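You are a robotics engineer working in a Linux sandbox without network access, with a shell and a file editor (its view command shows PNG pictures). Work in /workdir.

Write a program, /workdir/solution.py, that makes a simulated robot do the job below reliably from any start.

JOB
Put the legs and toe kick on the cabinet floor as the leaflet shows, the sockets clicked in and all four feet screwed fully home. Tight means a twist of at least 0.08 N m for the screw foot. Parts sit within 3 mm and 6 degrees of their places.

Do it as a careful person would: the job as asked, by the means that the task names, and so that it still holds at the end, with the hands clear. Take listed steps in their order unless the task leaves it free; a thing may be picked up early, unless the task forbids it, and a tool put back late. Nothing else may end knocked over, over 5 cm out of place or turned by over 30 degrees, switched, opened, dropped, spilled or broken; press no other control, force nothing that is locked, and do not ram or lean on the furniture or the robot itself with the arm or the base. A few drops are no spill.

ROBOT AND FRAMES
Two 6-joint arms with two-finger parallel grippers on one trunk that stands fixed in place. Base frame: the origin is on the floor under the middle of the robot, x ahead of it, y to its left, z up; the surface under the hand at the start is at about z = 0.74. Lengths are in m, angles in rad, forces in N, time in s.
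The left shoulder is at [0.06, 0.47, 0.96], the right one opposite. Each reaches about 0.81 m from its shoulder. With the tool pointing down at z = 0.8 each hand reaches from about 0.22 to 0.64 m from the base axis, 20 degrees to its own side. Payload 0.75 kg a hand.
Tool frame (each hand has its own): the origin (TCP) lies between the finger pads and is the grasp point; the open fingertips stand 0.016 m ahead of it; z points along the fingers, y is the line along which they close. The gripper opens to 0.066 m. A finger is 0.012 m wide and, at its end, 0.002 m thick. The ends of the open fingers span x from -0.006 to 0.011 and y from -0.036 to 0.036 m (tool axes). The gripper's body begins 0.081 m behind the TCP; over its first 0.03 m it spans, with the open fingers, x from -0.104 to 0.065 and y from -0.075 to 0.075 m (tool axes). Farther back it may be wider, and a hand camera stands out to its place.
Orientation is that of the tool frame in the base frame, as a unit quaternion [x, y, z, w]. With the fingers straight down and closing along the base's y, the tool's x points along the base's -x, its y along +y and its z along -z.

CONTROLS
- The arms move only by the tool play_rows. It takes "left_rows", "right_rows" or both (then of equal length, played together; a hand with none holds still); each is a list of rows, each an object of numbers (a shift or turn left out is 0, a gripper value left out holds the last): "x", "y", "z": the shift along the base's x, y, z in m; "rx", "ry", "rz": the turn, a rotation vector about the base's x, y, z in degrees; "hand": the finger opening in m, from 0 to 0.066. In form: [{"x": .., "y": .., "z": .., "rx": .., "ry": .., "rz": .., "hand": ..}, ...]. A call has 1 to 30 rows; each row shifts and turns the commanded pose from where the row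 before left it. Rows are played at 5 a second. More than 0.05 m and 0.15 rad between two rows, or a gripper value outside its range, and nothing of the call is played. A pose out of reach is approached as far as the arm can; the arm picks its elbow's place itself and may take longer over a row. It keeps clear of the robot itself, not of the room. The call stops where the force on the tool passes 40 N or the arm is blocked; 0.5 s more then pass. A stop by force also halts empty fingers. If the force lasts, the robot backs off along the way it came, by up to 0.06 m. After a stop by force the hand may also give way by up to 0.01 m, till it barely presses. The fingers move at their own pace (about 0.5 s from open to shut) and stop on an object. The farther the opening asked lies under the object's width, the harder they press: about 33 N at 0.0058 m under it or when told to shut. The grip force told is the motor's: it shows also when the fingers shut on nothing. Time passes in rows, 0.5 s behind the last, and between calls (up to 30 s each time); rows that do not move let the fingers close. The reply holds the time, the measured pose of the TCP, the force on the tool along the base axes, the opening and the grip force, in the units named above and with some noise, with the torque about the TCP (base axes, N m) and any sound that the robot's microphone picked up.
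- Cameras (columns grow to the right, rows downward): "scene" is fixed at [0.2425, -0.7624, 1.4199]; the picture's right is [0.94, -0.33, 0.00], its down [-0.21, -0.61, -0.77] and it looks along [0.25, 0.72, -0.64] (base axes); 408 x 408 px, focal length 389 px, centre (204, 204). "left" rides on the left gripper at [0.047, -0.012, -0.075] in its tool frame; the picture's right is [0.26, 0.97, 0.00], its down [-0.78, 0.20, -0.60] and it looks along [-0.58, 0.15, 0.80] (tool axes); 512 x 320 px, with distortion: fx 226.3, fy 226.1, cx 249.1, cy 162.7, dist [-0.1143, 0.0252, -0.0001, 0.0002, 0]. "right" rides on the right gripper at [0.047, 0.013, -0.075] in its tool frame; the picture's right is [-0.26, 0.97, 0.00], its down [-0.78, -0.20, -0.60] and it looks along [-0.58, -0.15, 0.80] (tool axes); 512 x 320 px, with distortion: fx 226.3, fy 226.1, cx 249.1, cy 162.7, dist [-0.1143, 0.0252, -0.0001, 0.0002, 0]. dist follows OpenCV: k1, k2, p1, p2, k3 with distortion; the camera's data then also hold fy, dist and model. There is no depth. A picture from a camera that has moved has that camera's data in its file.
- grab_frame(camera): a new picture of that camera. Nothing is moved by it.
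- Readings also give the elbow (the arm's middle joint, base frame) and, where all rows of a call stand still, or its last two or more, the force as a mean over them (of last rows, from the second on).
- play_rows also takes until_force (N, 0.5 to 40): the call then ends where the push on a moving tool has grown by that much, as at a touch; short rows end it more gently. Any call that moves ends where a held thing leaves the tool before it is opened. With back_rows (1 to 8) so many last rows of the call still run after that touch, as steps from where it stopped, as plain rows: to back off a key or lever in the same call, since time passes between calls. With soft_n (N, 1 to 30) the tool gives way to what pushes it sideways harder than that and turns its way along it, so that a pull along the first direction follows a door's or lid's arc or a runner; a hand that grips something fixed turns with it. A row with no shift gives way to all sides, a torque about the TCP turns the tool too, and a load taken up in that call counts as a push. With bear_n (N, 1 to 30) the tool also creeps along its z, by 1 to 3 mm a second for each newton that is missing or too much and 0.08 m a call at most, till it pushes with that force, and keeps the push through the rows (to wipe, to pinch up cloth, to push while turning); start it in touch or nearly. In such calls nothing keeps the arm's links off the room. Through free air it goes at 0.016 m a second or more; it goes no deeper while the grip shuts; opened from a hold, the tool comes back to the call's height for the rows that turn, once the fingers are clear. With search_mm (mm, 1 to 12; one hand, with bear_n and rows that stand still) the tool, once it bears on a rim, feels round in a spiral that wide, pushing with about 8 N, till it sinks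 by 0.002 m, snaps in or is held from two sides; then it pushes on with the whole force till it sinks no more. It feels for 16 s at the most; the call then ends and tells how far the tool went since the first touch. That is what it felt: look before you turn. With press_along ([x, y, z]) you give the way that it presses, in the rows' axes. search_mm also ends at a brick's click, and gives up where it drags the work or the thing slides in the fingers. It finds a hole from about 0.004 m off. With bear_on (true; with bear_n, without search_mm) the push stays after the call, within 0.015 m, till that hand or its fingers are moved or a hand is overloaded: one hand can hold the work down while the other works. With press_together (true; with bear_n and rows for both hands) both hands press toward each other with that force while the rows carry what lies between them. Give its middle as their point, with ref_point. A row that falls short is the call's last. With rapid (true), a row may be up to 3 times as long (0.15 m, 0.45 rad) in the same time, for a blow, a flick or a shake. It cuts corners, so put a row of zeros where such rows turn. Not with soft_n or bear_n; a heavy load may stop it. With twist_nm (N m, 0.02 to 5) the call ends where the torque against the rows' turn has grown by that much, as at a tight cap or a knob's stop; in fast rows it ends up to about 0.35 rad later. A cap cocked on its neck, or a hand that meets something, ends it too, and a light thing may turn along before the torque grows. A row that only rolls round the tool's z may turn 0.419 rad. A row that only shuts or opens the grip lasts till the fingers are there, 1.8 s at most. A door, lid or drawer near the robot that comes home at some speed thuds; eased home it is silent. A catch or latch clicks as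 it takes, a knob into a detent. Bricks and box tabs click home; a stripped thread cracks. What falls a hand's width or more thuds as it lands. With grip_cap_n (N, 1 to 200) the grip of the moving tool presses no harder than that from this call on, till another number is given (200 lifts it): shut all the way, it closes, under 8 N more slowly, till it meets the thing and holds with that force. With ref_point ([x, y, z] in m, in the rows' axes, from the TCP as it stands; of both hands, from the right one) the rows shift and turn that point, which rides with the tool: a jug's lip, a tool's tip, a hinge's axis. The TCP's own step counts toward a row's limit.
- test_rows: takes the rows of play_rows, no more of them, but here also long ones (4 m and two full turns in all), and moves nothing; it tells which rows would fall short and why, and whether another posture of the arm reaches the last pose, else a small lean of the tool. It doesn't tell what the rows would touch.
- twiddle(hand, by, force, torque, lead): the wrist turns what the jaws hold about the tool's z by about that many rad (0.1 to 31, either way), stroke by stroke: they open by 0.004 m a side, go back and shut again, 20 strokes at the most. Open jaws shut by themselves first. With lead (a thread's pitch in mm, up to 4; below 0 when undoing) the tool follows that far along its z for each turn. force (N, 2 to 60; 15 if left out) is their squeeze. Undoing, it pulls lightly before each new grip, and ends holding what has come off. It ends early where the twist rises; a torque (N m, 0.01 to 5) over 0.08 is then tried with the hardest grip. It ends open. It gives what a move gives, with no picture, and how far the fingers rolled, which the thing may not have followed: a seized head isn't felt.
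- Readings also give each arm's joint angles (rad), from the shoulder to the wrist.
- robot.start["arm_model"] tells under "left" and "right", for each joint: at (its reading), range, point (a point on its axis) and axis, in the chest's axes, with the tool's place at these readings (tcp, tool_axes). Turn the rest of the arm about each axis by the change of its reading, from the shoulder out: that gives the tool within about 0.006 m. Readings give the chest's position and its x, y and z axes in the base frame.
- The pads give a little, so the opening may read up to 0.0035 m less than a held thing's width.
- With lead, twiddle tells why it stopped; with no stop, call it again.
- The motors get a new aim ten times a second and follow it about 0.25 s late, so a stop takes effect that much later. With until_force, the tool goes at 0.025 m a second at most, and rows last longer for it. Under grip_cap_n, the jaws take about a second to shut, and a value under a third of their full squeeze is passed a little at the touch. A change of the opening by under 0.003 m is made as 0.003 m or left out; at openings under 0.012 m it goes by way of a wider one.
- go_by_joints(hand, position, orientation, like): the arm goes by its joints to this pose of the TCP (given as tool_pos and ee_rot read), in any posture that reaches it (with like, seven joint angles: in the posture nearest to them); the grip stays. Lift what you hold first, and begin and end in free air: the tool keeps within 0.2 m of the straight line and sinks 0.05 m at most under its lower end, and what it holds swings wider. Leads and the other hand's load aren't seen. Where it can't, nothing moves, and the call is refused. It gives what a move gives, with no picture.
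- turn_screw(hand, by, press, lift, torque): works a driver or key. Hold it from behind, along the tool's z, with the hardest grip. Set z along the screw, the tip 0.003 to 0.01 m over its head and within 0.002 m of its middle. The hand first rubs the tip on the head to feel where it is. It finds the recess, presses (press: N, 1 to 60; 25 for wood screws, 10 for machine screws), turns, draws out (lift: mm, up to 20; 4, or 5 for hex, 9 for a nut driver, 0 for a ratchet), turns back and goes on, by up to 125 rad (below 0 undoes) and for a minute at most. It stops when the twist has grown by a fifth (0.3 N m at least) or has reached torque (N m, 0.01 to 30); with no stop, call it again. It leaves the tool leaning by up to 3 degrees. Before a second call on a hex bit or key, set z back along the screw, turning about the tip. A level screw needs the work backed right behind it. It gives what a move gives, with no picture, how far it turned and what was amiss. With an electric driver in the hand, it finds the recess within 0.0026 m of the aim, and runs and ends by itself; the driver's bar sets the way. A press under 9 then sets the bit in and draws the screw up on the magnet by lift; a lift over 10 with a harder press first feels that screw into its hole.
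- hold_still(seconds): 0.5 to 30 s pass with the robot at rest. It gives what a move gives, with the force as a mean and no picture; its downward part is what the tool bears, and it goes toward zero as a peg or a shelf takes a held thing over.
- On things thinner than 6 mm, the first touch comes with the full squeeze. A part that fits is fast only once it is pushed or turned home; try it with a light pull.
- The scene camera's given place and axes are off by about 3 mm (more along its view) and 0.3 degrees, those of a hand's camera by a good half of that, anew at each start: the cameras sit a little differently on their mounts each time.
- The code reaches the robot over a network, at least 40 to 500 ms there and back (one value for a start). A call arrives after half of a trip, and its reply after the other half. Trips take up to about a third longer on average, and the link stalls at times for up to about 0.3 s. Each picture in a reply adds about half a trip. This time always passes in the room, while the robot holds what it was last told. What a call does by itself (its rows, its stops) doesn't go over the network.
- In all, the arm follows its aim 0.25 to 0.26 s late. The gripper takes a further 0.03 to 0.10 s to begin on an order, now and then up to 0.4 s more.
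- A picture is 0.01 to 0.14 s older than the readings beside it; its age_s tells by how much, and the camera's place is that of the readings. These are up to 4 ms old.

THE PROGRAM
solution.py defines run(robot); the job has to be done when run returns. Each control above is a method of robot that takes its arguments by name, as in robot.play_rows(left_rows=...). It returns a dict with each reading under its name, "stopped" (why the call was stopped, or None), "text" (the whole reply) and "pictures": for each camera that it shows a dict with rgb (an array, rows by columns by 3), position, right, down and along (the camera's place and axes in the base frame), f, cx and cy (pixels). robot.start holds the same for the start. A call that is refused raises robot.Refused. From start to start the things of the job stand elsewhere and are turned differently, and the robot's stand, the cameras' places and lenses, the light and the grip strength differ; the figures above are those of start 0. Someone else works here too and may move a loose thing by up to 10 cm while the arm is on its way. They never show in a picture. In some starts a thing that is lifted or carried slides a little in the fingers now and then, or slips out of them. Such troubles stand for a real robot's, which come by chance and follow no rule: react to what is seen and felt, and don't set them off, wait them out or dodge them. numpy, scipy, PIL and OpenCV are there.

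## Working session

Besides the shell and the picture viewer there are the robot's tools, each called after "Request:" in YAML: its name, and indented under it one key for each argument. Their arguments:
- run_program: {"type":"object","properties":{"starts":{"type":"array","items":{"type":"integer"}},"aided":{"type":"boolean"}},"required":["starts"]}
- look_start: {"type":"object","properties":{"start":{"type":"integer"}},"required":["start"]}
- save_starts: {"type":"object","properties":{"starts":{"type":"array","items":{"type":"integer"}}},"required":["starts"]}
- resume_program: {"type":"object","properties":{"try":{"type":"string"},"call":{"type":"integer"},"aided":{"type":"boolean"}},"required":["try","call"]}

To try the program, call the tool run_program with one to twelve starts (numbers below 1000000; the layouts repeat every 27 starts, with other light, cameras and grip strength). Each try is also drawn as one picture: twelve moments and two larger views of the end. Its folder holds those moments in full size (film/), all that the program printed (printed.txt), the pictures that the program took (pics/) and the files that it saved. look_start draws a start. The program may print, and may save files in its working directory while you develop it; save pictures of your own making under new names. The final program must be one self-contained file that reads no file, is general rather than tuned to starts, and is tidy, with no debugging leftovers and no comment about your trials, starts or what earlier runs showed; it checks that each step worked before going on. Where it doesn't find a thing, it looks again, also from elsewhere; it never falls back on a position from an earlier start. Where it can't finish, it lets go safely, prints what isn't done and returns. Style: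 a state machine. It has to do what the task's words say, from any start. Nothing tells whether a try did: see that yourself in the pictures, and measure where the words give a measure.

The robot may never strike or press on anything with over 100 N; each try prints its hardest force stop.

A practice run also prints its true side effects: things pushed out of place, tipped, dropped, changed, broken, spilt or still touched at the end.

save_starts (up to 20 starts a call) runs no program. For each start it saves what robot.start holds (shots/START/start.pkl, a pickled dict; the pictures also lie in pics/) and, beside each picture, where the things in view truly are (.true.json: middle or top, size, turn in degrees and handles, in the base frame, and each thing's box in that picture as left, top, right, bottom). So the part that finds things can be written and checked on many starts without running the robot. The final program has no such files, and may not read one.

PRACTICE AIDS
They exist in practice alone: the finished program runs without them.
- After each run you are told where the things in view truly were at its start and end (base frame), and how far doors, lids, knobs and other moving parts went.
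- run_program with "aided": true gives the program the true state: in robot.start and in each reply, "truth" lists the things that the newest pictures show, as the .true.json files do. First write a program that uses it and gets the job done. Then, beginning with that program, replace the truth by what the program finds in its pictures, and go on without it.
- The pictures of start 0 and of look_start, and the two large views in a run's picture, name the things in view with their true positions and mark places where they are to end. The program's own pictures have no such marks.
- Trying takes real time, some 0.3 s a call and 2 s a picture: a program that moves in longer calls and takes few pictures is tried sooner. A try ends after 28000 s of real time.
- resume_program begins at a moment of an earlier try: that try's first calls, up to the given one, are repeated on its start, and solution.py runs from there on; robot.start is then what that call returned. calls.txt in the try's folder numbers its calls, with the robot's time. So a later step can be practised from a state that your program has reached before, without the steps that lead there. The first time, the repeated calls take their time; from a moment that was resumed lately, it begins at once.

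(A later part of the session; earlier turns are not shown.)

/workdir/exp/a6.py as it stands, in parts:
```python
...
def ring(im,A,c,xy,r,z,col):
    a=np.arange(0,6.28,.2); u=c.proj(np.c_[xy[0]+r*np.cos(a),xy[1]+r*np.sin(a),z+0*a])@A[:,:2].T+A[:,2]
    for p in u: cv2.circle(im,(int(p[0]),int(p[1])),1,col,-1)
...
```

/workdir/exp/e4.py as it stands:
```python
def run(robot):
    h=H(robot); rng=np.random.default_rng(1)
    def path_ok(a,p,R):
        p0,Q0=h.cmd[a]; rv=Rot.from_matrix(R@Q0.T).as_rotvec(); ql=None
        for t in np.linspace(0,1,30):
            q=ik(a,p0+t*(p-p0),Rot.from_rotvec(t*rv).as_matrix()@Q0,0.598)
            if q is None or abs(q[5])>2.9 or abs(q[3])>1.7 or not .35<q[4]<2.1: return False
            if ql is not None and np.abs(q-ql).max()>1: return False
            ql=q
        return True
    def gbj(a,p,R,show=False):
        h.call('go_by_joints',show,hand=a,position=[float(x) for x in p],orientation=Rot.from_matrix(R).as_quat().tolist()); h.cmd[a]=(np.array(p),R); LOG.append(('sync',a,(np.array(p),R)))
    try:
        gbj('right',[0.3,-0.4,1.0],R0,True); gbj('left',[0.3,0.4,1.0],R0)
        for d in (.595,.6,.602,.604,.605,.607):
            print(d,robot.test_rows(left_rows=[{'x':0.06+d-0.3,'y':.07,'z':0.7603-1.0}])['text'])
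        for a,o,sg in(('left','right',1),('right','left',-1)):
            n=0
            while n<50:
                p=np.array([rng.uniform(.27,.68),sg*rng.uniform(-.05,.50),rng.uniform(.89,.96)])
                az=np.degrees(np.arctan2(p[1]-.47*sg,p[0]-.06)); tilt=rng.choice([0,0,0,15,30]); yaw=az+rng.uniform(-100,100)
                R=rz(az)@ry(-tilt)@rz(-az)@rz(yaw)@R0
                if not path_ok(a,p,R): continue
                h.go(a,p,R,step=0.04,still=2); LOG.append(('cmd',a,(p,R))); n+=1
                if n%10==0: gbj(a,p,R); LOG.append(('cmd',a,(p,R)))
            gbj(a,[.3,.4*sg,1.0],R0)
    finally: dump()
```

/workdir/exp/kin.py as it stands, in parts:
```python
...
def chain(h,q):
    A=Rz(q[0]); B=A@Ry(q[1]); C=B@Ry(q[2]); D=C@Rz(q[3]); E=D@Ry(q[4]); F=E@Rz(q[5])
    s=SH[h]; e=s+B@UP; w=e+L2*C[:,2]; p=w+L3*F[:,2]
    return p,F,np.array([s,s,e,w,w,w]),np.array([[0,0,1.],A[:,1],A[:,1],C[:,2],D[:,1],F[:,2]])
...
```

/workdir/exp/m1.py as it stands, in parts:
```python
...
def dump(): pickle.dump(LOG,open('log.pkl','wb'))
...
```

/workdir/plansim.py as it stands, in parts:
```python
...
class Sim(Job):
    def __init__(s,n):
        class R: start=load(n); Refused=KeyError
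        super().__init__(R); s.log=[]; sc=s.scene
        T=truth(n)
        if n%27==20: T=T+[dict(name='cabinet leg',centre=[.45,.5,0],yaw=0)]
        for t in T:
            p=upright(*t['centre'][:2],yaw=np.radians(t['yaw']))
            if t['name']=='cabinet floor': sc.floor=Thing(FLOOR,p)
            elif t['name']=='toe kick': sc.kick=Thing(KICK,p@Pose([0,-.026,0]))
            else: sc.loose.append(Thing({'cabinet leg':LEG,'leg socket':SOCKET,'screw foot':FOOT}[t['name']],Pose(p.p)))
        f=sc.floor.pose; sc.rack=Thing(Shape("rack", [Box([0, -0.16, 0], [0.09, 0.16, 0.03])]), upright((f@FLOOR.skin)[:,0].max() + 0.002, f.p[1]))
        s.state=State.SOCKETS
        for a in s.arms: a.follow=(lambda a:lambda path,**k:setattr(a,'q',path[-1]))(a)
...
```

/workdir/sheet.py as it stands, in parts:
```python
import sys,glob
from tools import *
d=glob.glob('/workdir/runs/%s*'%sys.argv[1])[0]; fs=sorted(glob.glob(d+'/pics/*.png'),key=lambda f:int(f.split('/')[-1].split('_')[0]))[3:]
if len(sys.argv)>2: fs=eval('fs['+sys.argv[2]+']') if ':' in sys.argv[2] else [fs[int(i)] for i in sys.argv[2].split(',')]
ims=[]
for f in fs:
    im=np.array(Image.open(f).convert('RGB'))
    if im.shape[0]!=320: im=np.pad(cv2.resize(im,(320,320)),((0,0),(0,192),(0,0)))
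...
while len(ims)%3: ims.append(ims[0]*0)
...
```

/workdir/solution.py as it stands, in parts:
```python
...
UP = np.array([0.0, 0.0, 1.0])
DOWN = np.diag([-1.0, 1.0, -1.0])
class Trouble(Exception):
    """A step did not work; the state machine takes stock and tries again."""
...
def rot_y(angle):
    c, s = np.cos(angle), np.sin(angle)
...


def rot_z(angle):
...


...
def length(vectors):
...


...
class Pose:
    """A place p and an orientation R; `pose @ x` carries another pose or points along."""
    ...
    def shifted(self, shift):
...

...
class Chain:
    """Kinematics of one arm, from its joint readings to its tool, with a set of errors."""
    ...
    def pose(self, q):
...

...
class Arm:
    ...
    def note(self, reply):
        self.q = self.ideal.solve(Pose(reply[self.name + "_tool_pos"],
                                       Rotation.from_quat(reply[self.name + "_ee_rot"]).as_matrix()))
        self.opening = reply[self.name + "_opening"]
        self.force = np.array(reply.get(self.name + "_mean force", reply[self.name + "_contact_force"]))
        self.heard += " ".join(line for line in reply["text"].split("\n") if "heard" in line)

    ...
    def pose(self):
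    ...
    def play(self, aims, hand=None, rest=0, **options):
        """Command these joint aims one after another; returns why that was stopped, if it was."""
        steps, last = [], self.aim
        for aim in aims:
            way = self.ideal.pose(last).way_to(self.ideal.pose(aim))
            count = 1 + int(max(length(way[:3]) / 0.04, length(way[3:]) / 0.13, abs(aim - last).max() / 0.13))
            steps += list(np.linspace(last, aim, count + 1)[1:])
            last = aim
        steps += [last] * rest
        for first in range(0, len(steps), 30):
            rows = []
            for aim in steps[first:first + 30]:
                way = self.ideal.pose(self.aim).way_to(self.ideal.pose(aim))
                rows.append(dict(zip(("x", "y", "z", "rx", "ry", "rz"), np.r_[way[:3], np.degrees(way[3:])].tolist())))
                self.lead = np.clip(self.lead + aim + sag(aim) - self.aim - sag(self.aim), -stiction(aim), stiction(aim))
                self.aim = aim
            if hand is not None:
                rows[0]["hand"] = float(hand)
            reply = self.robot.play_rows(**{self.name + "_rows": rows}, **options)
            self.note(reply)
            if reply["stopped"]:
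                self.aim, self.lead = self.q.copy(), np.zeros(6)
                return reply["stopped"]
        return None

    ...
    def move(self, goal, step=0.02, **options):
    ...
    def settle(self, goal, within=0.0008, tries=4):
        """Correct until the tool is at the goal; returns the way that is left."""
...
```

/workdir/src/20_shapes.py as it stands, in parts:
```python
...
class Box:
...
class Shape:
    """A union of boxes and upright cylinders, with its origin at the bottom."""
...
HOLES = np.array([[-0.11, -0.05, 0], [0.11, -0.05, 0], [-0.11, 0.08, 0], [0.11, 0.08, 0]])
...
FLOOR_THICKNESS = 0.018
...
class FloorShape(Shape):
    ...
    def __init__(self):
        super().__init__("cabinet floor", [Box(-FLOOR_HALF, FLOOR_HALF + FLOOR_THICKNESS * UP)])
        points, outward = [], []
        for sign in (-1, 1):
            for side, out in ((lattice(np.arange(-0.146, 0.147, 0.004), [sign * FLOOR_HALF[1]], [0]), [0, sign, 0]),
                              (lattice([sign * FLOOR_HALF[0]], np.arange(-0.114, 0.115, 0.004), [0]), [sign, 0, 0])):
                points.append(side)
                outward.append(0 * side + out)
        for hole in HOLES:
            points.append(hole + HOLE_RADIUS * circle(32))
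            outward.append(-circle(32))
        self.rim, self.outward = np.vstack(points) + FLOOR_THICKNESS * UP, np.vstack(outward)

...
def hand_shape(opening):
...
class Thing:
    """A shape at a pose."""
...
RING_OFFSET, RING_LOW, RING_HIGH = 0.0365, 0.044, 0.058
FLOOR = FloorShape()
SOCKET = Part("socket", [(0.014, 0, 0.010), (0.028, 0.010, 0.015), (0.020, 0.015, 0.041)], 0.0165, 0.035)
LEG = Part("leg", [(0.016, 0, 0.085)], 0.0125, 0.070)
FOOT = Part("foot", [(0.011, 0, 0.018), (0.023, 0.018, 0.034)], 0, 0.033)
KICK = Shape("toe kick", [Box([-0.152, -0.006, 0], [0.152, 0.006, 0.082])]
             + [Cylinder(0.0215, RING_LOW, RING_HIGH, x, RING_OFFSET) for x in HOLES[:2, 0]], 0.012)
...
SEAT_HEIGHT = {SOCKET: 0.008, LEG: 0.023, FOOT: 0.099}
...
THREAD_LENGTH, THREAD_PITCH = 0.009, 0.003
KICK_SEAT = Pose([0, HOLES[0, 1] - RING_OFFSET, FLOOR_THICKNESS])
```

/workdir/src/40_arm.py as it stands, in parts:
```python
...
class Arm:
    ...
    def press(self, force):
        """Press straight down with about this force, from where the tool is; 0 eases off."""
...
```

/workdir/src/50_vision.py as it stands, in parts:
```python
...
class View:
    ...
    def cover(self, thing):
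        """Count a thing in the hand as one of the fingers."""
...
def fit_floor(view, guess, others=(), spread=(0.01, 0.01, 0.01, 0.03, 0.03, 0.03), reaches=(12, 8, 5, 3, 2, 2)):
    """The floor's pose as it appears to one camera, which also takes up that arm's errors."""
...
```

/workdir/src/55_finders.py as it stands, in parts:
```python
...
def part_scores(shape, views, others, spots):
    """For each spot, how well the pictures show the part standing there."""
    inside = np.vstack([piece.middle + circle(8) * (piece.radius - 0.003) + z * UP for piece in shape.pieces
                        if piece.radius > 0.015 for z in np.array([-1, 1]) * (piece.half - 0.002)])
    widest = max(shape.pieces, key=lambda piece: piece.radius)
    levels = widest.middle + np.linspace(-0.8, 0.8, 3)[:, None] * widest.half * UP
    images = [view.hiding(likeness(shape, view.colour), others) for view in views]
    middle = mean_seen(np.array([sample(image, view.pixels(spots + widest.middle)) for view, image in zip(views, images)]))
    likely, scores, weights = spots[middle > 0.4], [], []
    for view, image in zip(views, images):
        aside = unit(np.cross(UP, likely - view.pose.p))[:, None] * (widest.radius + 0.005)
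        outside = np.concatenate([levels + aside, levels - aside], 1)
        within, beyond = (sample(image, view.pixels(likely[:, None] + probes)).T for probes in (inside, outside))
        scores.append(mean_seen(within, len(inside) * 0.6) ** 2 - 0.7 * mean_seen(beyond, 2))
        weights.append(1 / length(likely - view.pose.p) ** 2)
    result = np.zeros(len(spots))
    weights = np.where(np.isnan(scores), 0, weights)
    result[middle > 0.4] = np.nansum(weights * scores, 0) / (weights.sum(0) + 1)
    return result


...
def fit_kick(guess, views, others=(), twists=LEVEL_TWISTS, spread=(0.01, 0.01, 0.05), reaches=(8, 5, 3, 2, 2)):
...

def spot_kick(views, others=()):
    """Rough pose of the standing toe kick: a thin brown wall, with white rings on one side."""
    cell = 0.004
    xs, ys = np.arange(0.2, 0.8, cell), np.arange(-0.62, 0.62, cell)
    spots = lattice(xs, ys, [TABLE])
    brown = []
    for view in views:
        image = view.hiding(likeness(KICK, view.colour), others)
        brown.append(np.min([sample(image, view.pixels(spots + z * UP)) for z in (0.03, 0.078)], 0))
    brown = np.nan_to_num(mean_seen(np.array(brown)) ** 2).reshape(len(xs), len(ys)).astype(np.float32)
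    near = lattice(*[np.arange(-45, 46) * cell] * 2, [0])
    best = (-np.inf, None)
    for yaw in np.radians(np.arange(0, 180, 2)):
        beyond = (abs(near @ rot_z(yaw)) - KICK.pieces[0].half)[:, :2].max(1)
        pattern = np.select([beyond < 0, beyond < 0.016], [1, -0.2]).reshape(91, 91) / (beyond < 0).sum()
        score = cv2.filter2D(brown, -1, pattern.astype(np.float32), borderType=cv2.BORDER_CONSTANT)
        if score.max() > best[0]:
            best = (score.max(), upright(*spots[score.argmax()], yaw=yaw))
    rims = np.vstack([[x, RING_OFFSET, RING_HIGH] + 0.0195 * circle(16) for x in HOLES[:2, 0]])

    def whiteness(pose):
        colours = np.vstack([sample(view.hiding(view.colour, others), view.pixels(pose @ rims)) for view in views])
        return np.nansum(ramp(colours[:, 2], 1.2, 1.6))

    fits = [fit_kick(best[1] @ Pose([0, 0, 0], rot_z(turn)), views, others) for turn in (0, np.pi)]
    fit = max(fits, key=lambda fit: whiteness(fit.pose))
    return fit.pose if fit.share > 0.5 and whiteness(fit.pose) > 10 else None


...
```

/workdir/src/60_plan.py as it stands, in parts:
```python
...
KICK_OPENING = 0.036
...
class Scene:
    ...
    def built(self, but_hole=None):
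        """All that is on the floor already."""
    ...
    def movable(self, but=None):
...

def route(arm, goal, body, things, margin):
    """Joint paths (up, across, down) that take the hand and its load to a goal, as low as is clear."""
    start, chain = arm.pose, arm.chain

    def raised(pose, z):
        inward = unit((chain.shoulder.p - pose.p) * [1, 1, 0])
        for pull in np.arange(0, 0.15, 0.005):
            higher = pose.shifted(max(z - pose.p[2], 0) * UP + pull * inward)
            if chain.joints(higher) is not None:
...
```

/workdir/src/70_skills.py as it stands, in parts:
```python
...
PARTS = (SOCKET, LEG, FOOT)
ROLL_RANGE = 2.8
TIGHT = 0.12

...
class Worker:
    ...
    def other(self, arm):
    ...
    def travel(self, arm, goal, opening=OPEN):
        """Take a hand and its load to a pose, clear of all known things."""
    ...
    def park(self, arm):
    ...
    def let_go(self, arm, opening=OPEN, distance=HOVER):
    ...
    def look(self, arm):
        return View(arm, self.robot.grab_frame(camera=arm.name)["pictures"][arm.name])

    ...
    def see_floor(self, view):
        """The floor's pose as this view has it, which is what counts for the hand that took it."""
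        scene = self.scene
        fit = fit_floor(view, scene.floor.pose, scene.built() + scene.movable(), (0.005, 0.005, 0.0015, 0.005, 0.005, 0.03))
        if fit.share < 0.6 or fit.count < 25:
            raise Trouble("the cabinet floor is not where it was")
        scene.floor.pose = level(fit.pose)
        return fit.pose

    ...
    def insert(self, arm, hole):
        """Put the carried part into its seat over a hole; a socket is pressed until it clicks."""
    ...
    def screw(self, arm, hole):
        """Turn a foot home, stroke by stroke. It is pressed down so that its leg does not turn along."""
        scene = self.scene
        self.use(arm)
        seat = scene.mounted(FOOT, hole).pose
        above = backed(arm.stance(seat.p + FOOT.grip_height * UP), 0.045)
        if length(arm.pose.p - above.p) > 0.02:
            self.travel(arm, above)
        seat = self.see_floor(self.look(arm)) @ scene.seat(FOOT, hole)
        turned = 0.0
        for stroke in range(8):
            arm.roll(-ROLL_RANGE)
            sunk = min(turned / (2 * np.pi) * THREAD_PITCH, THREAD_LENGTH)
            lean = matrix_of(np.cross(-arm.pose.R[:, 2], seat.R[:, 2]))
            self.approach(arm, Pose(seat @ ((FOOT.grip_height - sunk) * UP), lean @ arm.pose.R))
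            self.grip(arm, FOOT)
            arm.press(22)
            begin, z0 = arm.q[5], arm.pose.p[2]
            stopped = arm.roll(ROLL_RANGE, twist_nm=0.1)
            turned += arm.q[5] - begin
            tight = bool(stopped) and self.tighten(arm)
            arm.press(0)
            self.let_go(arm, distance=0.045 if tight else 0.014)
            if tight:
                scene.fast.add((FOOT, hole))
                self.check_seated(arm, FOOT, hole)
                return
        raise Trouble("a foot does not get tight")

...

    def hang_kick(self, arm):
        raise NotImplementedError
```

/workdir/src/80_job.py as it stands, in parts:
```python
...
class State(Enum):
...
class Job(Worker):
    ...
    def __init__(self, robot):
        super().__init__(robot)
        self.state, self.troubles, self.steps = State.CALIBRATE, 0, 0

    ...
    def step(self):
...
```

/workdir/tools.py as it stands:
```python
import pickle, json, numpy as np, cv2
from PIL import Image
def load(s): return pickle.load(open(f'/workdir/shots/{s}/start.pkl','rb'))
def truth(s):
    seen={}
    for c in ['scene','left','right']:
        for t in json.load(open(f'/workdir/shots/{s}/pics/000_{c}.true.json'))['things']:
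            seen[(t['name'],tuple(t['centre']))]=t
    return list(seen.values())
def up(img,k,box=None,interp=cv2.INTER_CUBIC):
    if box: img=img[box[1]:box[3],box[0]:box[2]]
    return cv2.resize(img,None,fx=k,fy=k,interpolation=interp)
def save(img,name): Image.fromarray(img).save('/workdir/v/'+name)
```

```bash
cd /workdir && python - <<'EOF'
import re
s=open('src/70_skills.py').read()
s=s.replace('''    def hang_kick(self, arm):
        raise NotImplementedError
''','''    def watch_kick(self, arm, posts, views=()):
        """Have the free hand look at the carried toe kick; returns its pose, true to the floor."""
        scene, watcher, views = self.scene, self.other(arm), list(views)
        kick = Thing(KICK, arm.pose @ arm.carried.pose)
        for post in posts:
            if length(watcher.pose.p - post.p) > 0.02:
                self.travel(watcher, post)
            view = self.look(watcher)
            view.cover(Thing(hand_shape(KICK.grip_width), arm.pose))
            floor = fit_floor(view, scene.floor.pose, scene.built() + scene.loose + [kick], FLOOR_DOUBT)
            if floor.share < 0.6:
                raise Trouble("the cabinet floor is not where it was")
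            view.pose = scene.floor.pose @ floor.pose.inverse @ view.pose
            views.append(view)
        fit = fit_held_kick(views, arm.pose, kick.pose, scene.built())
        if fit.share < 0.5:
            raise Trouble("the toe kick sits badly in the hand")
        arm.carried.pose = arm.pose.inverse @ fit.pose
        return fit.pose

    def hang_kick(self, arm):
        """Lower the carried toe kick with its rings over the front legs."""
        scene = self.scene
        seat, posts = scene.floor.pose @ KICK_SEAT, watching_posts(scene, self.other(arm))

        def tool(height):
            return seat.shifted(height * UP) @ arm.carried.pose.inverse

        def rings_off(pose):
            return pose @ RING_MIDDLES - seat @ RING_MIDDLES

        self.travel(arm, tool(KICK_RISE + 0.022))
        for attempt in range(6):
            for _ in range(4):
                off = rings_off(self.watch_kick(arm, posts))
                posts = posts[::-1]
                if length(off[:, :2]).max() < 0.0009 and abs(off[:, 2] - KICK_RISE - 0.006).max() < 0.003:
                    break
                arm.settle(tool(KICK_RISE + 0.006), within=0.0004)
            arm.move(tool(KICK_RISE - 0.014), step=0.003, rest=1)
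            if rings_off(self.watch_kick(arm, posts[:1]))[:, 2].max() < KICK_RISE - 0.006:
                break
            arm.move(tool(KICK_RISE + 0.012), step=0.006, rest=1)
        else:
            raise Trouble("the toe kick does not go over the legs")
        arm.move(tool(0), step=0.004, rest=1)
        arm.press(5)
        arm.press(0)
        scene.kick_hung = True
        self.let_go(arm, KICK_OPENING)
        self.park(self.other(arm))
''')
s=s.replace('''ROLL_RANGE = 2.8
''','''FLOOR_DOUBT = (0.005, 0.005, 0.0015, 0.005, 0.005, 0.03)
ROLL_RANGE = 2.8
''')
s=s.replace('''scene.built() + scene.movable(), (0.005, 0.005, 0.0015, 0.005, 0.005, 0.03))''','''scene.built() + scene.movable(), FLOOR_DOUBT)''')
s=s.replace("begin, z0 = arm.q[5], arm.pose.p[2]","begin = arm.q[5]")
open('src/70_skills.py','w').write(s)

s=open('src/20_shapes.py').read()
s=s.replace('''KICK_SEAT = Pose([0, HOLES[0, 1] - RING_OFFSET, FLOOR_THICKNESS])
''','''KICK_SEAT = Pose([0, HOLES[0, 1] - RING_OFFSET, FLOOR_THICKNESS])
KICK_RISE = SEAT_HEIGHT[LEG] + LEG.height - FLOOR_THICKNESS - RING_LOW   # where its rings leave the legs
RING_MIDDLES = np.array([ring.middle for ring in KICK.pieces[1:]])
''')
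open('src/20_shapes.py','w').write(s)

s=open('src/55_finders.py').read()
s=s.replace('''def spot_kick(views''','''def fit_held_kick(views, tool, guess, others):
    """The carried toe kick, which may have swung between the pads."""
    fits = [fit_kick(tool @ Pose([0, 0, 0], rot_y(swing)) @ tool.inverse @ guess, views, others, FREE_TWISTS,
                     (0.004, 0.004, 0.004, 0.03, 0.03, 0.02)) for swing in (0, 0.08, -0.08, 0.16, -0.16)]
    return max(fits, key=lambda fit: fit.count)


def spot_kick(views''')
open('src/55_finders.py','w').write(s)

s=open('src/60_plan.py').read()
s=s.replace('''def route(arm''','''def watching_posts(scene, arm):
    """Two tool poses, on the arm's own side of the floor, from which its camera sees the front legs."""
    middle, posts = scene.floor.pose @ HOLES[:2].mean(0), []
    for bearing in np.radians([65, 115]):
        away = np.array([np.cos(bearing), arm.side * np.sin(bearing), 0])
        place = middle * [1, 1, 0] + 0.25 * away + 0.98 * UP
        posts.append(Pose(place, rot_z(np.arctan2(-away[1], -away[0])) @ rot_y(-0.55) @ DOWN))
    return posts


def route(arm''')
open('src/60_plan.py','w').write(s)
EOF
mkdir -p dev && cat > dev/harness.py <<'EOF'


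# ================================================================ development harness
import pickle as _pk, time as _time, os as _os, traceback as _tb
np.set_printoptions(precision=1, suppress=True, linewidth=200)
_SH = {"cabinet floor": FLOOR, "socket": SOCKET, "leg": LEG, "foot": FOOT, "toe kick": KICK}
_TN = {"socket": "leg socket", "leg": "cabinet leg", "foot": "screw foot", "toe kick": "toe kick", "cabinet floor": "cabinet floor"}
_LOG = open("log.txt", "w")
_print = print
_depth = [0]


def L(*a):
    _print("  " * _depth[0] + " ".join(str(x) for x in a), file=_LOG, flush=True)


def print(*a):
    _print(*a); L("PRINT", *a)


class Proxy:
    def __init__(s, robot, n=0):
        s.r, s.start, s.Refused, s.n, s.truth, s.clock = robot, robot.start, robot.Refused, n, robot.start.get("truth"), 0
        s.f = open("log.pkl", "wb"); _pk.dump(("start", n, {}, dict(robot.start)), s.f)

    def __getattr__(s, name):
        def call(**k):
            try:
                rep = getattr(s.r, name)(**k)
            except s.Refused as e:
                L("REFUSED", name, e); raise
            s.n += 1; s.clock = rep.get("clock", s.clock)
            if rep.get("truth"): s.truth = rep["truth"]
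            _pk.dump((name, s.n, k, dict(rep)), s.f); s.f.flush()
            extra = [l for l in rep["text"].split("\n") if "heard" in l or "short" in l or "reach" in l]
            if name != "grab_frame":
                a = "left" if "left_rows" in k or k.get("hand") == "left" else "right"
                rows = k.get(a + "_rows", [])
                if VERBOSE or rep["stopped"] or extra:
                    L("#%d t%.0f" % (s.n, s.clock), a[0], len(rows), {x: y for x, y in k.items() if "rows" not in x and name == "play_rows"} or "", "p", np.array(rep[a + "_tool_pos"]) * 1e3,
                      "F", np.array(rep.get(a + "_mean force", rep[a + "_contact_force"])), "M", np.array(rep[a + "_moment"]) * 100,
                      "o%.1f" % (rep[a + "_opening"] * 1e3), rep["stopped"] or "", *extra)
            else:
                s.pic = s.n
            return rep
        return call


def _P(p): return None if p is None else (p.p, p.R)
def _T(t): return None if t is None else (t.shape.name, _P(t.pose))
def _t(d): return None if d is None else Thing(_SH[d[0]], Pose(*d[1]))


def export(job):
    sc = job.scene
    return dict(state=job.state.name, floor=_T(sc.floor), kick=_T(sc.kick), rack=sc.rack and _P(sc.rack.pose), loose=[_T(t) for t in sc.loose],
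                placed=[(p.name, h) for p, h in sc.placed], fast=[(p.name, h) for p, h in sc.fast], hung=sc.kick_hung,
                arms=[dict(errors=a.chain.errors, mat=a.mat, carried=_T(a.carried), q=a.q, opening=a.opening, mount=_P(a.mount), aim=a.aim, lead=a.lead) for a in job.arms])


def restore(job, d):
    sc = job.scene
    job.state = State[d["state"]]; sc.floor, sc.kick, sc.loose = _t(d["floor"]), _t(d["kick"]), [_t(t) for t in d["loose"]]
    sc.rack = d["rack"] and Thing(Shape("rack", [Box([0, -0.16, 0], [0.09, 0.16, 0.03])]), Pose(*d["rack"]))
    sc.placed = {(_SH[n], h) for n, h in d["placed"]}; sc.fast = {(_SH[n], h) for n, h in d["fast"]}; sc.kick_hung = d["hung"]
    for a, e in zip(job.arms, d["arms"]):
        a.chain = Chain(a.side, e["errors"]); a.mat, a.carried, a.q, a.opening, a.mount, a.aim, a.lead = e["mat"], _t(e["carried"]), e["q"], e["opening"], Pose(*e["mount"]), e["aim"], e["lead"]


def _fmt(x):
    if isinstance(x, Arm): return x.name[0].upper()
    if isinstance(x, Thing): return "%s@%s" % (x.shape.name, _fmt(x.pose))
    if isinstance(x, Pose): return "<%s y%.1f l%.1f>" % (x.p * 1e3, np.degrees(x.yaw), np.degrees(min(x.lean, np.pi - x.lean)))
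    if isinstance(x, Shape): return x.name
    if isinstance(x, Fit): return "%s share %.2f n %d" % (_fmt(x.pose), x.share, x.count)
    if isinstance(x, View): return "view"
    if isinstance(x, np.ndarray): return str(x * 1e3)
    if isinstance(x, (list, tuple)): return "[%d]" % len(x) if len(x) > 4 else "[" + ",".join(map(_fmt, x)) + "]"
    return str(x)


def _traced(owner, name, quiet=False):
    get, put = (owner.__getitem__, owner.__setitem__) if isinstance(owner, dict) else (lambda n: getattr(owner, n), lambda n, v: setattr(owner, n, v))
    try: f = get(name)
    except (KeyError, AttributeError): return

    def g(*a, **k):
        if not quiet: L(">", name, *[_fmt(x) for x in a if not isinstance(x, Worker)], "#%d" % _PX.n)
        _depth[0] += 1
        try:
            r = f(*a, **k)
        finally:
            _depth[0] -= 1
        if r is not None or quiet: L("  =" if not quiet else "=" + name + "#%d" % _PX.n, _fmt(r))
        return r
    put(name, g)


for _n in TRACED: _traced(Job, _n)
for _n in QUIET: _traced(globals(), _n, True); _traced(Arm, _n, True)


def run(robot):
    global _PX
    d = None
    if RESUME:
        n, d = [c for c in _pk.load(open("/workdir/runs/%s/ck.pkl" % RESUME[0], "rb")) if c[0] == RESUME[1]][-1]
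        if "pictures" not in robot.start or len(robot.start["pictures"]) < 3:
            robot.start["pictures"] = load_start(RESUME[0])["pictures"]
    _PX = Proxy(robot, RESUME[1] if RESUME else 0)
    job, cks, t0 = Job(_PX), [], _time.process_time()
    if d: restore(job, d)
    while job.state is not State.DONE:
        cks.append((_PX.n, export(job))); _pk.dump(cks, open("ck.pkl", "wb"))
        L("STEP", job.state.name, "call", _PX.n, "t%.0f cpu%.0f" % (_PX.clock, _time.process_time() - t0))
        if STOP(job): break
        try:
            job.step()
        except Exception:
            L(_tb.format_exc()); raise
    L("END call", _PX.n, "t%.0f cpu%.0f" % (_PX.clock, _time.process_time() - t0))
    _print("troubles", job.troubles, "calls", _PX.n)


def load_start(name):
    return _pk.load(open("/workdir/runs/%s/log.pkl" % name, "rb"))[3]
EOF
cat > mk.py <<'EOF'
"""mk.py [clean] [resume=RUN:CALL] [stop=expr] [v] [extra=file]"""
import sys,glob
o=dict(a.split('=',1) if '=' in a else (a,'1') for a in sys.argv[1:])
s='\n\n'.join(open(f).read().strip('\n')+'\n' for f in sorted(glob.glob('/workdir/src/*.py')))
if 'clean' not in o:
    r=o.get('resume'); r=r and (r.split(':')[0],int(r.split(':')[1]))
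    s+='\nRESUME=%r\nVERBOSE=%r\nSTOP=lambda job:%s\n'%(r,'v' in o,o.get('stop','False'))
    s+='TRACED="pick set_down insert push_home check_seated screw tighten lead_floor pick_kick stand_kick hang_kick watch_kick take_stock read_scene approach".split()\n'
    s+='QUIET="fit_floor fit_carried fit_part fit_held_kick spot_kick settle".split()\n'
    if 'extra' in o: s+=open(o['extra']).read()
    s+=open('/workdir/dev/harness.py').read()
open('/workdir/solution.py','w').write(s)
EOF
python mk.py v && python -c "
import os; os.chdir('/tmp'); import runpy; runpy.run_path('/workdir/solution.py')" && cat runs/020_start0/calls.txt | head -8
```

```text
1 0.9 s go_by_joints
2 2.0 s go_by_joints
3 4.8 s play_rows
4 7.2 s play_rows
5 7.6 s grab_frame
6 11.4 s play_rows
7 11.8 s grab_frame
8 15.3 s play_rows
```

Request:
run_program:
  starts: [1]
  aided: true

```text
start 1: the program ran to its end; ended at 2211 s after 739 calls; force stops 4, the hardest at 40 N; side effects: cl socket3 is still touched; picture: runs/021_start1/film.png
truly, at the start (base frame, m): cabinet floor middle [0.411, 0.032, 0.749], turned -94.0 degrees; cabinet leg middle [0.43, 0.315, 0.782], turned -47.0 degrees; cabinet leg middle [0.7, 0.186, 0.782], turned 9.0 degrees; cabinet leg middle [0.364, -0.226, 0.782], turned -89.0 degrees; cabinet leg middle [0.612, -0.189, 0.782], turned 178.0 degrees; toe kick middle [0.621, 0.02, 0.781], turned -90.0 degrees; leg socket middle [0.353, 0.32, 0.76], turned -18.0 degrees; leg socket middle [0.402, 0.449, 0.76], turned -118.0 degrees; leg socket middle [0.549, 0.245, 0.76], turned -70.0 degrees; leg socket middle [0.678, 0.31, 0.76], turned 173.0 degrees; screw foot middle [0.38, -0.36, 0.757], turned -117.0 degrees; screw foot middle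 [0.463, -0.224, 0.757], turned 177.0 degrees; screw foot middle [0.298, -0.313, 0.757], turned -62.0 degrees; screw foot middle [0.539, -0.234, 0.757], turned 169.0 degrees
truly, at the end (base frame, m): cabinet floor middle [0.41, 0.033, 0.749], turned -93.0 degrees; cabinet leg middle [0.43, 0.315, 0.782], turned -47.0 degrees; cabinet leg middle [0.7, 0.186, 0.782], turned 9.0 degrees; cabinet leg middle [0.364, -0.226, 0.782], turned -89.0 degrees; cabinet leg middle [0.612, -0.189, 0.782], turned 178.0 degrees; toe kick middle [0.621, 0.02, 0.781], turned -90.0 degrees; leg socket middle [0.366, 0.146, 0.768], turned -50.0 degrees; leg socket middle [0.402, 0.449, 0.76], turned -118.0 degrees; leg socket middle [0.496, 0.138, 0.768], turned -164.0 degrees; leg socket middle [0.393, 0.448, 0.825], turned -165.0 degrees; screw foot middle [0.38, -0.36, 0.757], turned -117.0 degrees; screw foot middle [0.463, -0.224, 0.757], turned 177.0 degrees; screw foot middle [0.298, -0.313, 0.757], turned -62.0 degrees; screw foot middle [0.539, -0.234, 0.757], turned 169.0 degrees
SOCKETS: the left arm is held up
SOCKETS: the socket is not where it was
SOCKETS: the socket is not where it was
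SOCKETS: the socket is not where it was
SOCKETS: the socket is not where it was
SOCKETS: the socket is not where it was
SOCKETS: the socket is not where it was
SOCKETS: the socket is not where it was
SOCKETS: the socket is not where it was
SOCKETS: the socket is not where it was
SOCKETS: the socket is not where it was
SOCKETS: the socket is not where it was
SOCKETS: the socket is not where it was
SOCKETS: the socket is not where it was
SOCKETS: the socket is not where it was
troubles 15 calls 739
```

```bash
cd /workdir && grep -n "STEP\|PRINT" runs/021_start1/log.txt | head -12; awk '/STEP SOCKETS/{c++} c>=1 && c<=1' runs/021_start1/log.txt | cut -c1-170 | head -90
```

```text
1:STEP CALIBRATE call 0 t0 cpu0
83:STEP SOCKETS call 77 t238 cpu8
118:STEP SOCKETS call 100 t279 cpu8
152:STEP SOCKETS call 122 t315 cpu9
170:PRINT SOCKETS: the left arm is held up
171:STEP RECOVER call 135 t338 cpu9
204:STEP SOCKETS call 165 t425 cpu11
210:PRINT SOCKETS: the socket is not where it was
211:STEP RECOVER call 169 t439 cpu11
245:STEP SOCKETS call 200 t530 cpu13
250:PRINT SOCKETS: the socket is not where it was
251:STEP RECOVER call 203 t539 cpu14
STEP SOCKETS call 77 t238 cpu8
> pick L socket@<[553.  247.5 739.3] y0.0 l0.0> <[553.  247.5 774.3] y150.0 l0.0> #77
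  #78 t248 l 30  p [544.9 239.2 845.4] F [-19.8  10.5   1.8] M [26. 25.  3.] o66.0 
  #79 t250 l 5  p [550.7 243.2 835.4] F [-20.6   9.7   2. ] M [15. 38.  9.] o66.0 
  =fit_part#80 <[553.3 247.7 738.8] y0.0 l0.0> share 0.72 n 64
  > approach L <[553.3 247.7 773.8] y150.0 l0.0> #80
    #81 t251 l 5  p [550.2 242.8 787.7] F [-5.   2.2  4.9] M [17. 39.  7.] o66.0 
    #82 t253 l 4  p [549.3 241.5 773.5] F [-8.2  5.   5.9] M [31. 32. -5.] o66.0 
      #83 t254 l 2  p [550.9 242.8 773.8] F [16.4 -8.7 -5.4] M [17. 18. -5.] o66.0 
    =settle#83 [-0.9 -0.2  1.3  2.8  1.1 -5.1]
  #84 t255 l 3  p [550.6 242.5 773.7] F [17.8 -9.5 -1.3] M [28. 32.  1.] o39.1 
  #85 t256 l 3  p [549.1 244.  787. ] F [  1.6  -0.7 -10.1] M [ -5. -41.  -6.] o39.1 
> insert L 2 #85
  #86 t263 l 30  p [506.2 145.5 820.7] F [-11.8  10.2   1.8] M [15.  5.  1.] o39.1 
  #87 t265 l 7  p [499.  133.8 821.3] F [-12.7  10.6   2.2] M [25. 27.  8.] o38.8 
  =fit_carried#88 <[ 0.3  0.4 33.1] y150.3 l1.1>
  =fit_floor#88 <[416.5  33.2 739.5] y-93.1 l0.1> share 0.99 n 151
  #89 t267 l 4  p [500.  132.9 799.6] F [-3.2  3.1  4.6] M [14. 36.  1.] o38.8 
    #90 t268 l 2  p [496.1 133.3 794.7] F [-13.9  10.8   1.9] M [-17. -34.  -6.] o38.8 
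    #91 t269 l 2  p [498.4 134.1 793.9] F [-11.6   9.1   4.4] M [21. 35.  4.] o38.8 
    #92 t270 l 2  p [499.6 131.8 793.5] F [ 7.2 -5.7 -5. ] M [ -6. -19.  -4.] o38.8 
    #93 t271 l 2  p [496.7 134.1 793.8] F [ 2.9 -1.5 -6.1] M [-23. -30.  -4.] o38.8 
  =settle#93 [ 1.2 -0.9  1.4 -5.5 -7.3  2. ]
  #94 t272 l 4  p [497.2 132.6 784.3] F [-2.6  2.   5. ] M [27. 29. -3.] o38.8 
  > push_home L <[501.7 138.2 780.6] y56.8 l1.0> #94
    #95 t274 l 3  p [497.  133.1 781.6] F [ 13.8 -11.1  17. ] M [-8. 21.  8.] o38.8 
    #96 t275 l 3  p [497.3 133.4 779.4] F [ 17.7 -15.6  26.3] M [-3.  1. 24.] o38.8  heard: snap
    = True
  #97 t276 l 4  p [497.3 133.4 779.4] F [ 1.5 -2.4  1.8] M [  6. -27.   3.] o38.8 
  #98 t278 l 3  p [497.3 133.4 779.4] F [-1.2  0.5  0.3] M [-2. -2.  2.] o66.0 
  #99 t279 l 4  p [491.7 137.6 815.4] F [-1.2  1.3 -9.1] M [-34. -26.   5.] o66.0 
  > check_seated L socket 2 #99
    =fit_floor#100 <[416.2  33.7 739.3] y-93.0 l0.1> share 1.00 n 211
    =fit_part#100 <[501.6 138.7 745.8] y-93.0 l0.1> share 0.73 n 66
    = <[501.8 139.4 747.2] y-93.0 l0.1>
```

```bash
cd /workdir && sed -n '118,210p' runs/021_start1/log.txt | cut -c1-200 | grep -v "  #1[4-6][0-9] "; python sheet.py 021 "26:38"
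```

```text
STEP SOCKETS call 100 t279 cpu8
> pick L socket@<[357.1 320.6 738.7] y0.0 l0.0> <[357.1 320.6 773.7] y150.0 l0.0> #100
  #101 t286 l 30  p [394.  286.1 886.7] F [ 14.3 -10.   -3.6] M [21. 35. -1.] o66.0 
  #102 t289 l 11  p [361.1 317.2 836.9] F [ 3.  -2.7  7.3] M [27. 34. -2.] o66.0 
  =fit_part#103 <[357.8 319.8 739.2] y0.0 l0.0> share 0.69 n 62
  > approach L <[357.8 319.8 774.2] y150.0 l0.0> #103
    #104 t291 l 5  p [353.6 315.3 788. ] F [ 3.3 -3.   6.7] M [25. 28. -4.] o66.0 
    #105 t292 l 4  p [354.5 319.1 773.9] F [-3.1  2.4  6.6] M [13. 37.  5.] o66.0 
      #106 t294 l 2  p [354.4 315.4 773.7] F [ 4.6 -1.8 -4.7] M [19. 38. 10.] o66.0 
    =settle#106 [ 0.5  0.7  1.5 -4.7  1.6 -0.6]
  #107 t295 l 3  p [355.  315.1 773.9] F [ 6.7 -3.1 -0.9] M [10. 26. 10.] o38.8 
  #108 t297 l 3  p [353.2 316.5 791.4] F [ -0.9   0.2 -11.3] M [-32. -29.   7.] o38.8 
> insert L 0 #108
  #109 t301 l 18  p [371.1 141.3 817.6] F [-11.2  12.8   1.3] M [-24. -29.  -4.] o38.8 
  =fit_carried#110 <[-0.3 -0.2 33.4] y150.3 l1.1>
  =fit_floor#110 <[416.3  33.3 739.6] y-93.0 l0.0> share 0.99 n 145
  #111 t303 l 4  p [367.5 140.3 797.8] F [-10.9  12.9   2.9] M [-14.   0.   2.] o38.8 
    #112 t304 l 2  p [369.1 141.6 795.8] F [-5.2  6.1  4.9] M [28. 24.  9.] o38.8 
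    #113 t305 l 2  p [367.3 141.8 795.1] F [-8.1  9.6  2.9] M [-24. -34.  -5.] o38.8 
    #114 t306 l 2  p [369.4 141.5 794.5] F [-3.4  3.2  4. ] M [27. 35.  8.] o38.8 
    #115 t307 l 2  p [368.2 141.8 794.5] F [ 4.  -5.6 -6.6] M [-22. -28. -13.] o38.8 
  =settle#115 [ 0.4 -0.4  1.  -5.8  2.7 -0.3]
  #116 t308 l 4  p [369.3 140.  790.2] F [-0.8  1.7 16.3] M [28. 15. -3.] o38.8 
  > push_home L <[372.2 145.5 781.1] y117.5 l1.1> #116
    #117 t310 l 3  p [367.6 141.1 782.3] F [ 5.8 -6.7  7.9] M [-2.  0.  7.] o38.8 
    #118 t311 l 3  p [367.6 141.3 781.1] F [  8.2 -10.6  26. ] M [10. 11. 13.] o38.8  heard: snap
    = True
  #119 t312 l 3  p [367.6 141.3 781.1] F [ 0.7 -2.   1. ] M [-25.  -8.   2.] o38.8 
  #120 t313 l 3  p [368.  141.5 781.2] F [ 0.1  0.2 -2. ] M [-22.  -6.   2.] o65.6 
  #121 t315 l 4  p [365.9 147.9 823.9] F [-1.   0.9 -9.5] M [-27. -24.  -3.] o65.6 
  > check_seated L socket 0 #121
    =fit_floor#122 <[415.6  33.6 739.6] y-92.8 l0.1> share 1.00 n 164
    =fit_part#122 <[371.4 145.4 746. ] y-92.8 l0.1> share 0.73 n 65
    = <[371.1 146.  747.6] y-92.8 l0.1>
STEP SOCKETS call 122 t315 cpu9
> pick L socket@<[681.8 313.4 738.8] y0.0 l0.0> <[681.8 313.4 773.8] y165.0 l15.0> #122
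  #123 t321 l 25  p [667.6 307.6 836.8] F [ 3.2 -0.9  5.3] M [17. 36. -3.] o65.6 
  =fit_part#124 <[682.  313.4 738.3] y0.0 l0.0> share 0.65 n 59
  > approach L <[682.  313.4 773.3] y165.0 l15.0> #124
    #125 t323 l 5  p [674.6 306.8 784.4] F [-31.7   9.8   2.7] M [ 3. -5. -2.] o65.6 
    #126 t324 l 3  p [678.8 302.7 774.9] F [-34.2  10.    4.2] M [ -1. -37.   0.] o65.6 
      #127 t325 l 2  p [676.6 305.  770. ] F [34.4 -9.7 -5.5] M [ 5. 41.  7.] o65.6 
      #128 t326 l 2  p [676.3 304.1 770.9] F [-5.6  1.8 -7.1] M [ -1. -42.  -8.] o65.6 
      #129 t327 l 2  p [680.9 304.8 777.2] F [ 35.2 -10.9  -7.1] M [ 0. 43. 11.] o65.6 
      #130 t328 l 2  p [677.5 304.5 772.6] F [-15.4   4.7   0.1] M [ 0. 25.  1.] o65.6 stopped in row 2 (left hand): the force on the tool passed its limit at 40 N (the readings are from after the sto
    =settle#130 [ 0.9  0.6  2.  -1.9 -0.8  4.9]
  #131 t329 l 3  p [679.4 305.3 775.2] F [-17.1   5.2   0.2] M [ -1. -38.  -5.] o39.4 
  #132 t331 l 3  p [678.3 306.4 785.3] F [-3.9  0.6 -7.9] M [-14. -38.   2.] o39.4 
> set_down L <[330. -30. 793.] y105.0 l15.0> <[330. -30. 758.] y0.0 l0.0> #132
  #133 t334 l 30  p [649.4 227.1 886.9] F [-30.8  13.9  -3.6] M [-23. -34.  -8.] o39.4 stopped in row 12 (left hand): the force on the tool passed its limit at 40 N (the readings are from after the st
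  #134 t336 l 23  p [617.1 173.3 869.2] F [-26.4  16.7  -2.9] M [-27. -29.  -3.] o39.4 stopped in row 7 (left hand): the force on the tool passed its limit at 40 N (the readings are from after the sto
  #135 t338 l 23  p [584.2 129.  879.9] F [-28.4  20.9  -3.4] M [-34. -19.  -3.] o39.4 stopped in row 7 (left hand): the force on the tool passed its limit at 40 N (the readings are from after the sto
PRINT SOCKETS: the left arm is held up
STEP RECOVER call 135 t338 cpu9
#136 t339 r 3  p [ 285.6 -426.8 1022.8] F [ 0.1 -0.1 -0.3] M [-1.  2. -5.] o66.0 
#137 t340 r 4  p [ 284.9 -428.2 1076.4] F [-1.6  0.9 -8.6] M [ 10. -34.   0.] o66.0 
> take_stock #137
  #138 t346 l 25  p [ 309.1  130.3 1044.8] F [ 10.9 -15.5   3.6] M [-35. -20.  -4.] o39.4 
  > read_scene [12] #165
    =spot_kick#165 <[601.5  23.1 740. ] y-89.5 l0.0>
    =fit_part#165 <[657.  176.1 740.2] y0.0 l0.0> share 0.10 n 12
    =fit_part#165 <[404.4 449.9 739. ] y0.0 l0.0> share 0.41 n 76
    =fit_part#165 <[ 373.5 -224.8  738.5] y0.0 l0.0> share 0.98 n 365
    =fit_part#165 <[ 620.4 -185.5  739. ] y0.0 l0.0> share 0.80 n 354
    =fit_part#165 <[703.9 188.9 739.8] y0.0 l0.0> share 0.79 n 288
    =fit_part#165 <[435.5 318.2 735.9] y0.0 l0.0> share 0.43 n 102
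    =fit_part#165 <[ 308.5 -311.8  739.4] y0.0 l0.0> share 0.85 n 99
    =fit_part#165 <[ 390.8 -358.5  739. ] y0.0 l0.0> share 0.90 n 104
    =fit_part#165 <[ 548.4 -230.5  738.5] y0.0 l0.0> share 0.69 n 172
    =fit_part#165 <[ 472.1 -221.9  738.9] y0.0 l0.0> share 0.81 n 95
    = True
STEP SOCKETS call 165 t425 cpu11
> pick L socket@<[404.4 449.9 739. ] y0.0 l0.0> <[404.4 449.9 774. ] y180.0 l0.0> #165
  =fit_part#169 <[412.4 442.6 739.1] y0.0 l0.0> share 0.12 n 9
PRINT SOCKETS: the socket is not where it was
```

View /workdir/v/a.png

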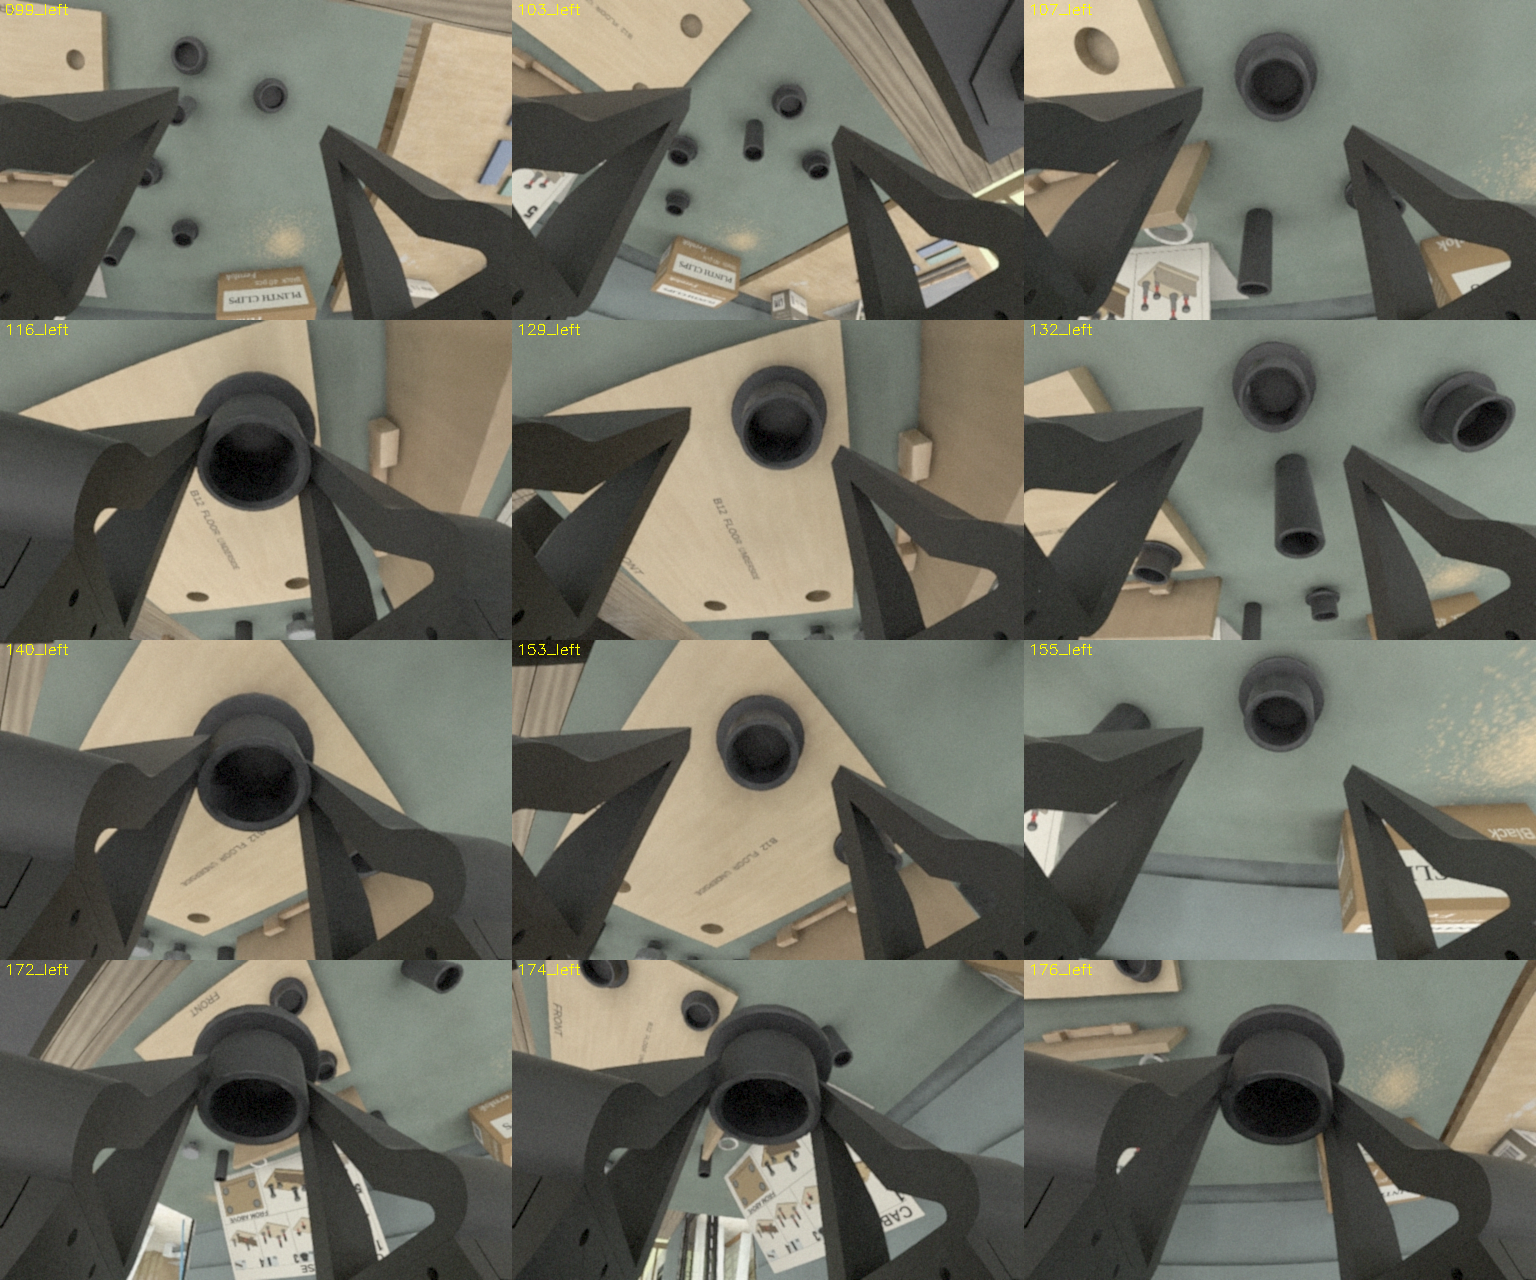

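```bash
cd /workdir && cat > dev/lg.py <<'EOF'
import pickle,glob,sys,numpy as np
def readlog(run):
    d=glob.glob('/workdir/runs/%s*'%run)[0]; f=open(d+'/log.pkl','rb'); out=[]
    while True:
        try: out.append(pickle.load(f))
        except (EOFError,pickle.UnpicklingError): return out
EOF
python - <<'EOF'
import sys; sys.path.insert(0,'dev')
from lg import *
L=readlog('021'); R=[]
for name,n,k,r in L:
    if name=='play_rows':
        a='left' if 'left_rows' in k else 'right'; q=r[a+'_joint angles']; F=np.linalg.norm(r[a+'_contact_force'][:2])
        R.append((q[3],F,n,bool(r['stopped'])))
        if r['stopped']: print(n,q,r['stopped'])
R=np.array(R)
for lo in np.arange(.4,1.5,.05):
    m=(R[:,0]>=lo)&(R[:,0]<lo+.05)
    if m.any(): print('%.2f'%lo,m.sum(),R[m,1].max().round(1))
print(L[133][3]['text'])
EOF
```

```text
130 [0.281, 1.126, 0.0, 0.682, -0.073, 1.075, 0.035] stopped in row 2 (left hand): the force on the tool passed its limit at 40 N (the readings are from after the stop); the commanded pose is now the measured one
133 [0.408, 1.011, 0.0, 0.524, -0.058, 1.346, -0.019] stopped in row 12 (left hand): the force on the tool passed its limit at 40 N (the readings are from after the stop); the commanded pose is now the measured one
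134 [0.503, 0.986, 0.0, 0.628, -0.042, 1.285, -0.058] stopped in row 7 (left hand): the force on the tool passed its limit at 40 N (the readings are from after the stop); the commanded pose is now the measured one
135 [0.588, 0.96, 0.0, 0.641, -0.035, 1.311, -0.082] stopped in row 7 (left hand): the force on the tool passed its limit at 40 N (the readings are from after the stop); the commanded pose is now the measured one
0.50 1 33.8
0.55 10 33.1
0.60 24 35.3
0.65 20 36.8
0.70 3 33.2
0.80 7 26.7
0.85 21 27.8
0.90 22 26.6
0.95 15 26.4
1.00 19 26.5
1.05 4 27.8
1.10 8 24.6
1.15 2 20.0
1.20 15 22.0
1.25 20 22.8
1.30 1 21.4
1.35 3 14.2
1.40 1 18.0
1.45 18 17.3
clock: 333.6
left_tool_pos: [0.6494, 0.2271, 0.8869]
left_ee_rot: [0.213, 0.968, 0.003, 0.134]
left_contact_force: [-30.8, 13.9, -3.6]
left_moment: [-0.23, -0.34, -0.08]
left_opening: 0.0394
left_finger_force: 33.6
left_joint angles: [0.408, 1.011, 0.0, 0.524, -0.058, 1.346, -0.019]
left_elbow: [0.3219, 0.3559, 1.069]
right_tool_pos: [0.2856, -0.4268, 1.0228]
right_ee_rot: [-0.124, 0.992, -0.011, -0.029]
right_contact_force: [-0.8, 0.0, 1.0]
right_moment: [0.01, 0.02, 0.02]
right_opening: 0.066
right_finger_force: 0.1
right_joint angles: [0.206, -0.38, 0.0, 2.079, -0.019, 1.503, -0.042]
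right_elbow: [0.005, -0.4807, 1.2611]
left joints allow a turn about the tool's z of: [2.967, -2.967]
chest position: [0.0002, -0.0001, 0.96]
chest axes: [[1.0, 0.0, 0.0], [0.0, 1.0, 0.0], [0.0, 0.0, 1.0]]
stops so far: 2, the hardest at 40 N
stopped in row 12 (left hand): the force on the tool passed its limit at 40 N (the readings are from after the stop); the commanded pose is now the measured one
```

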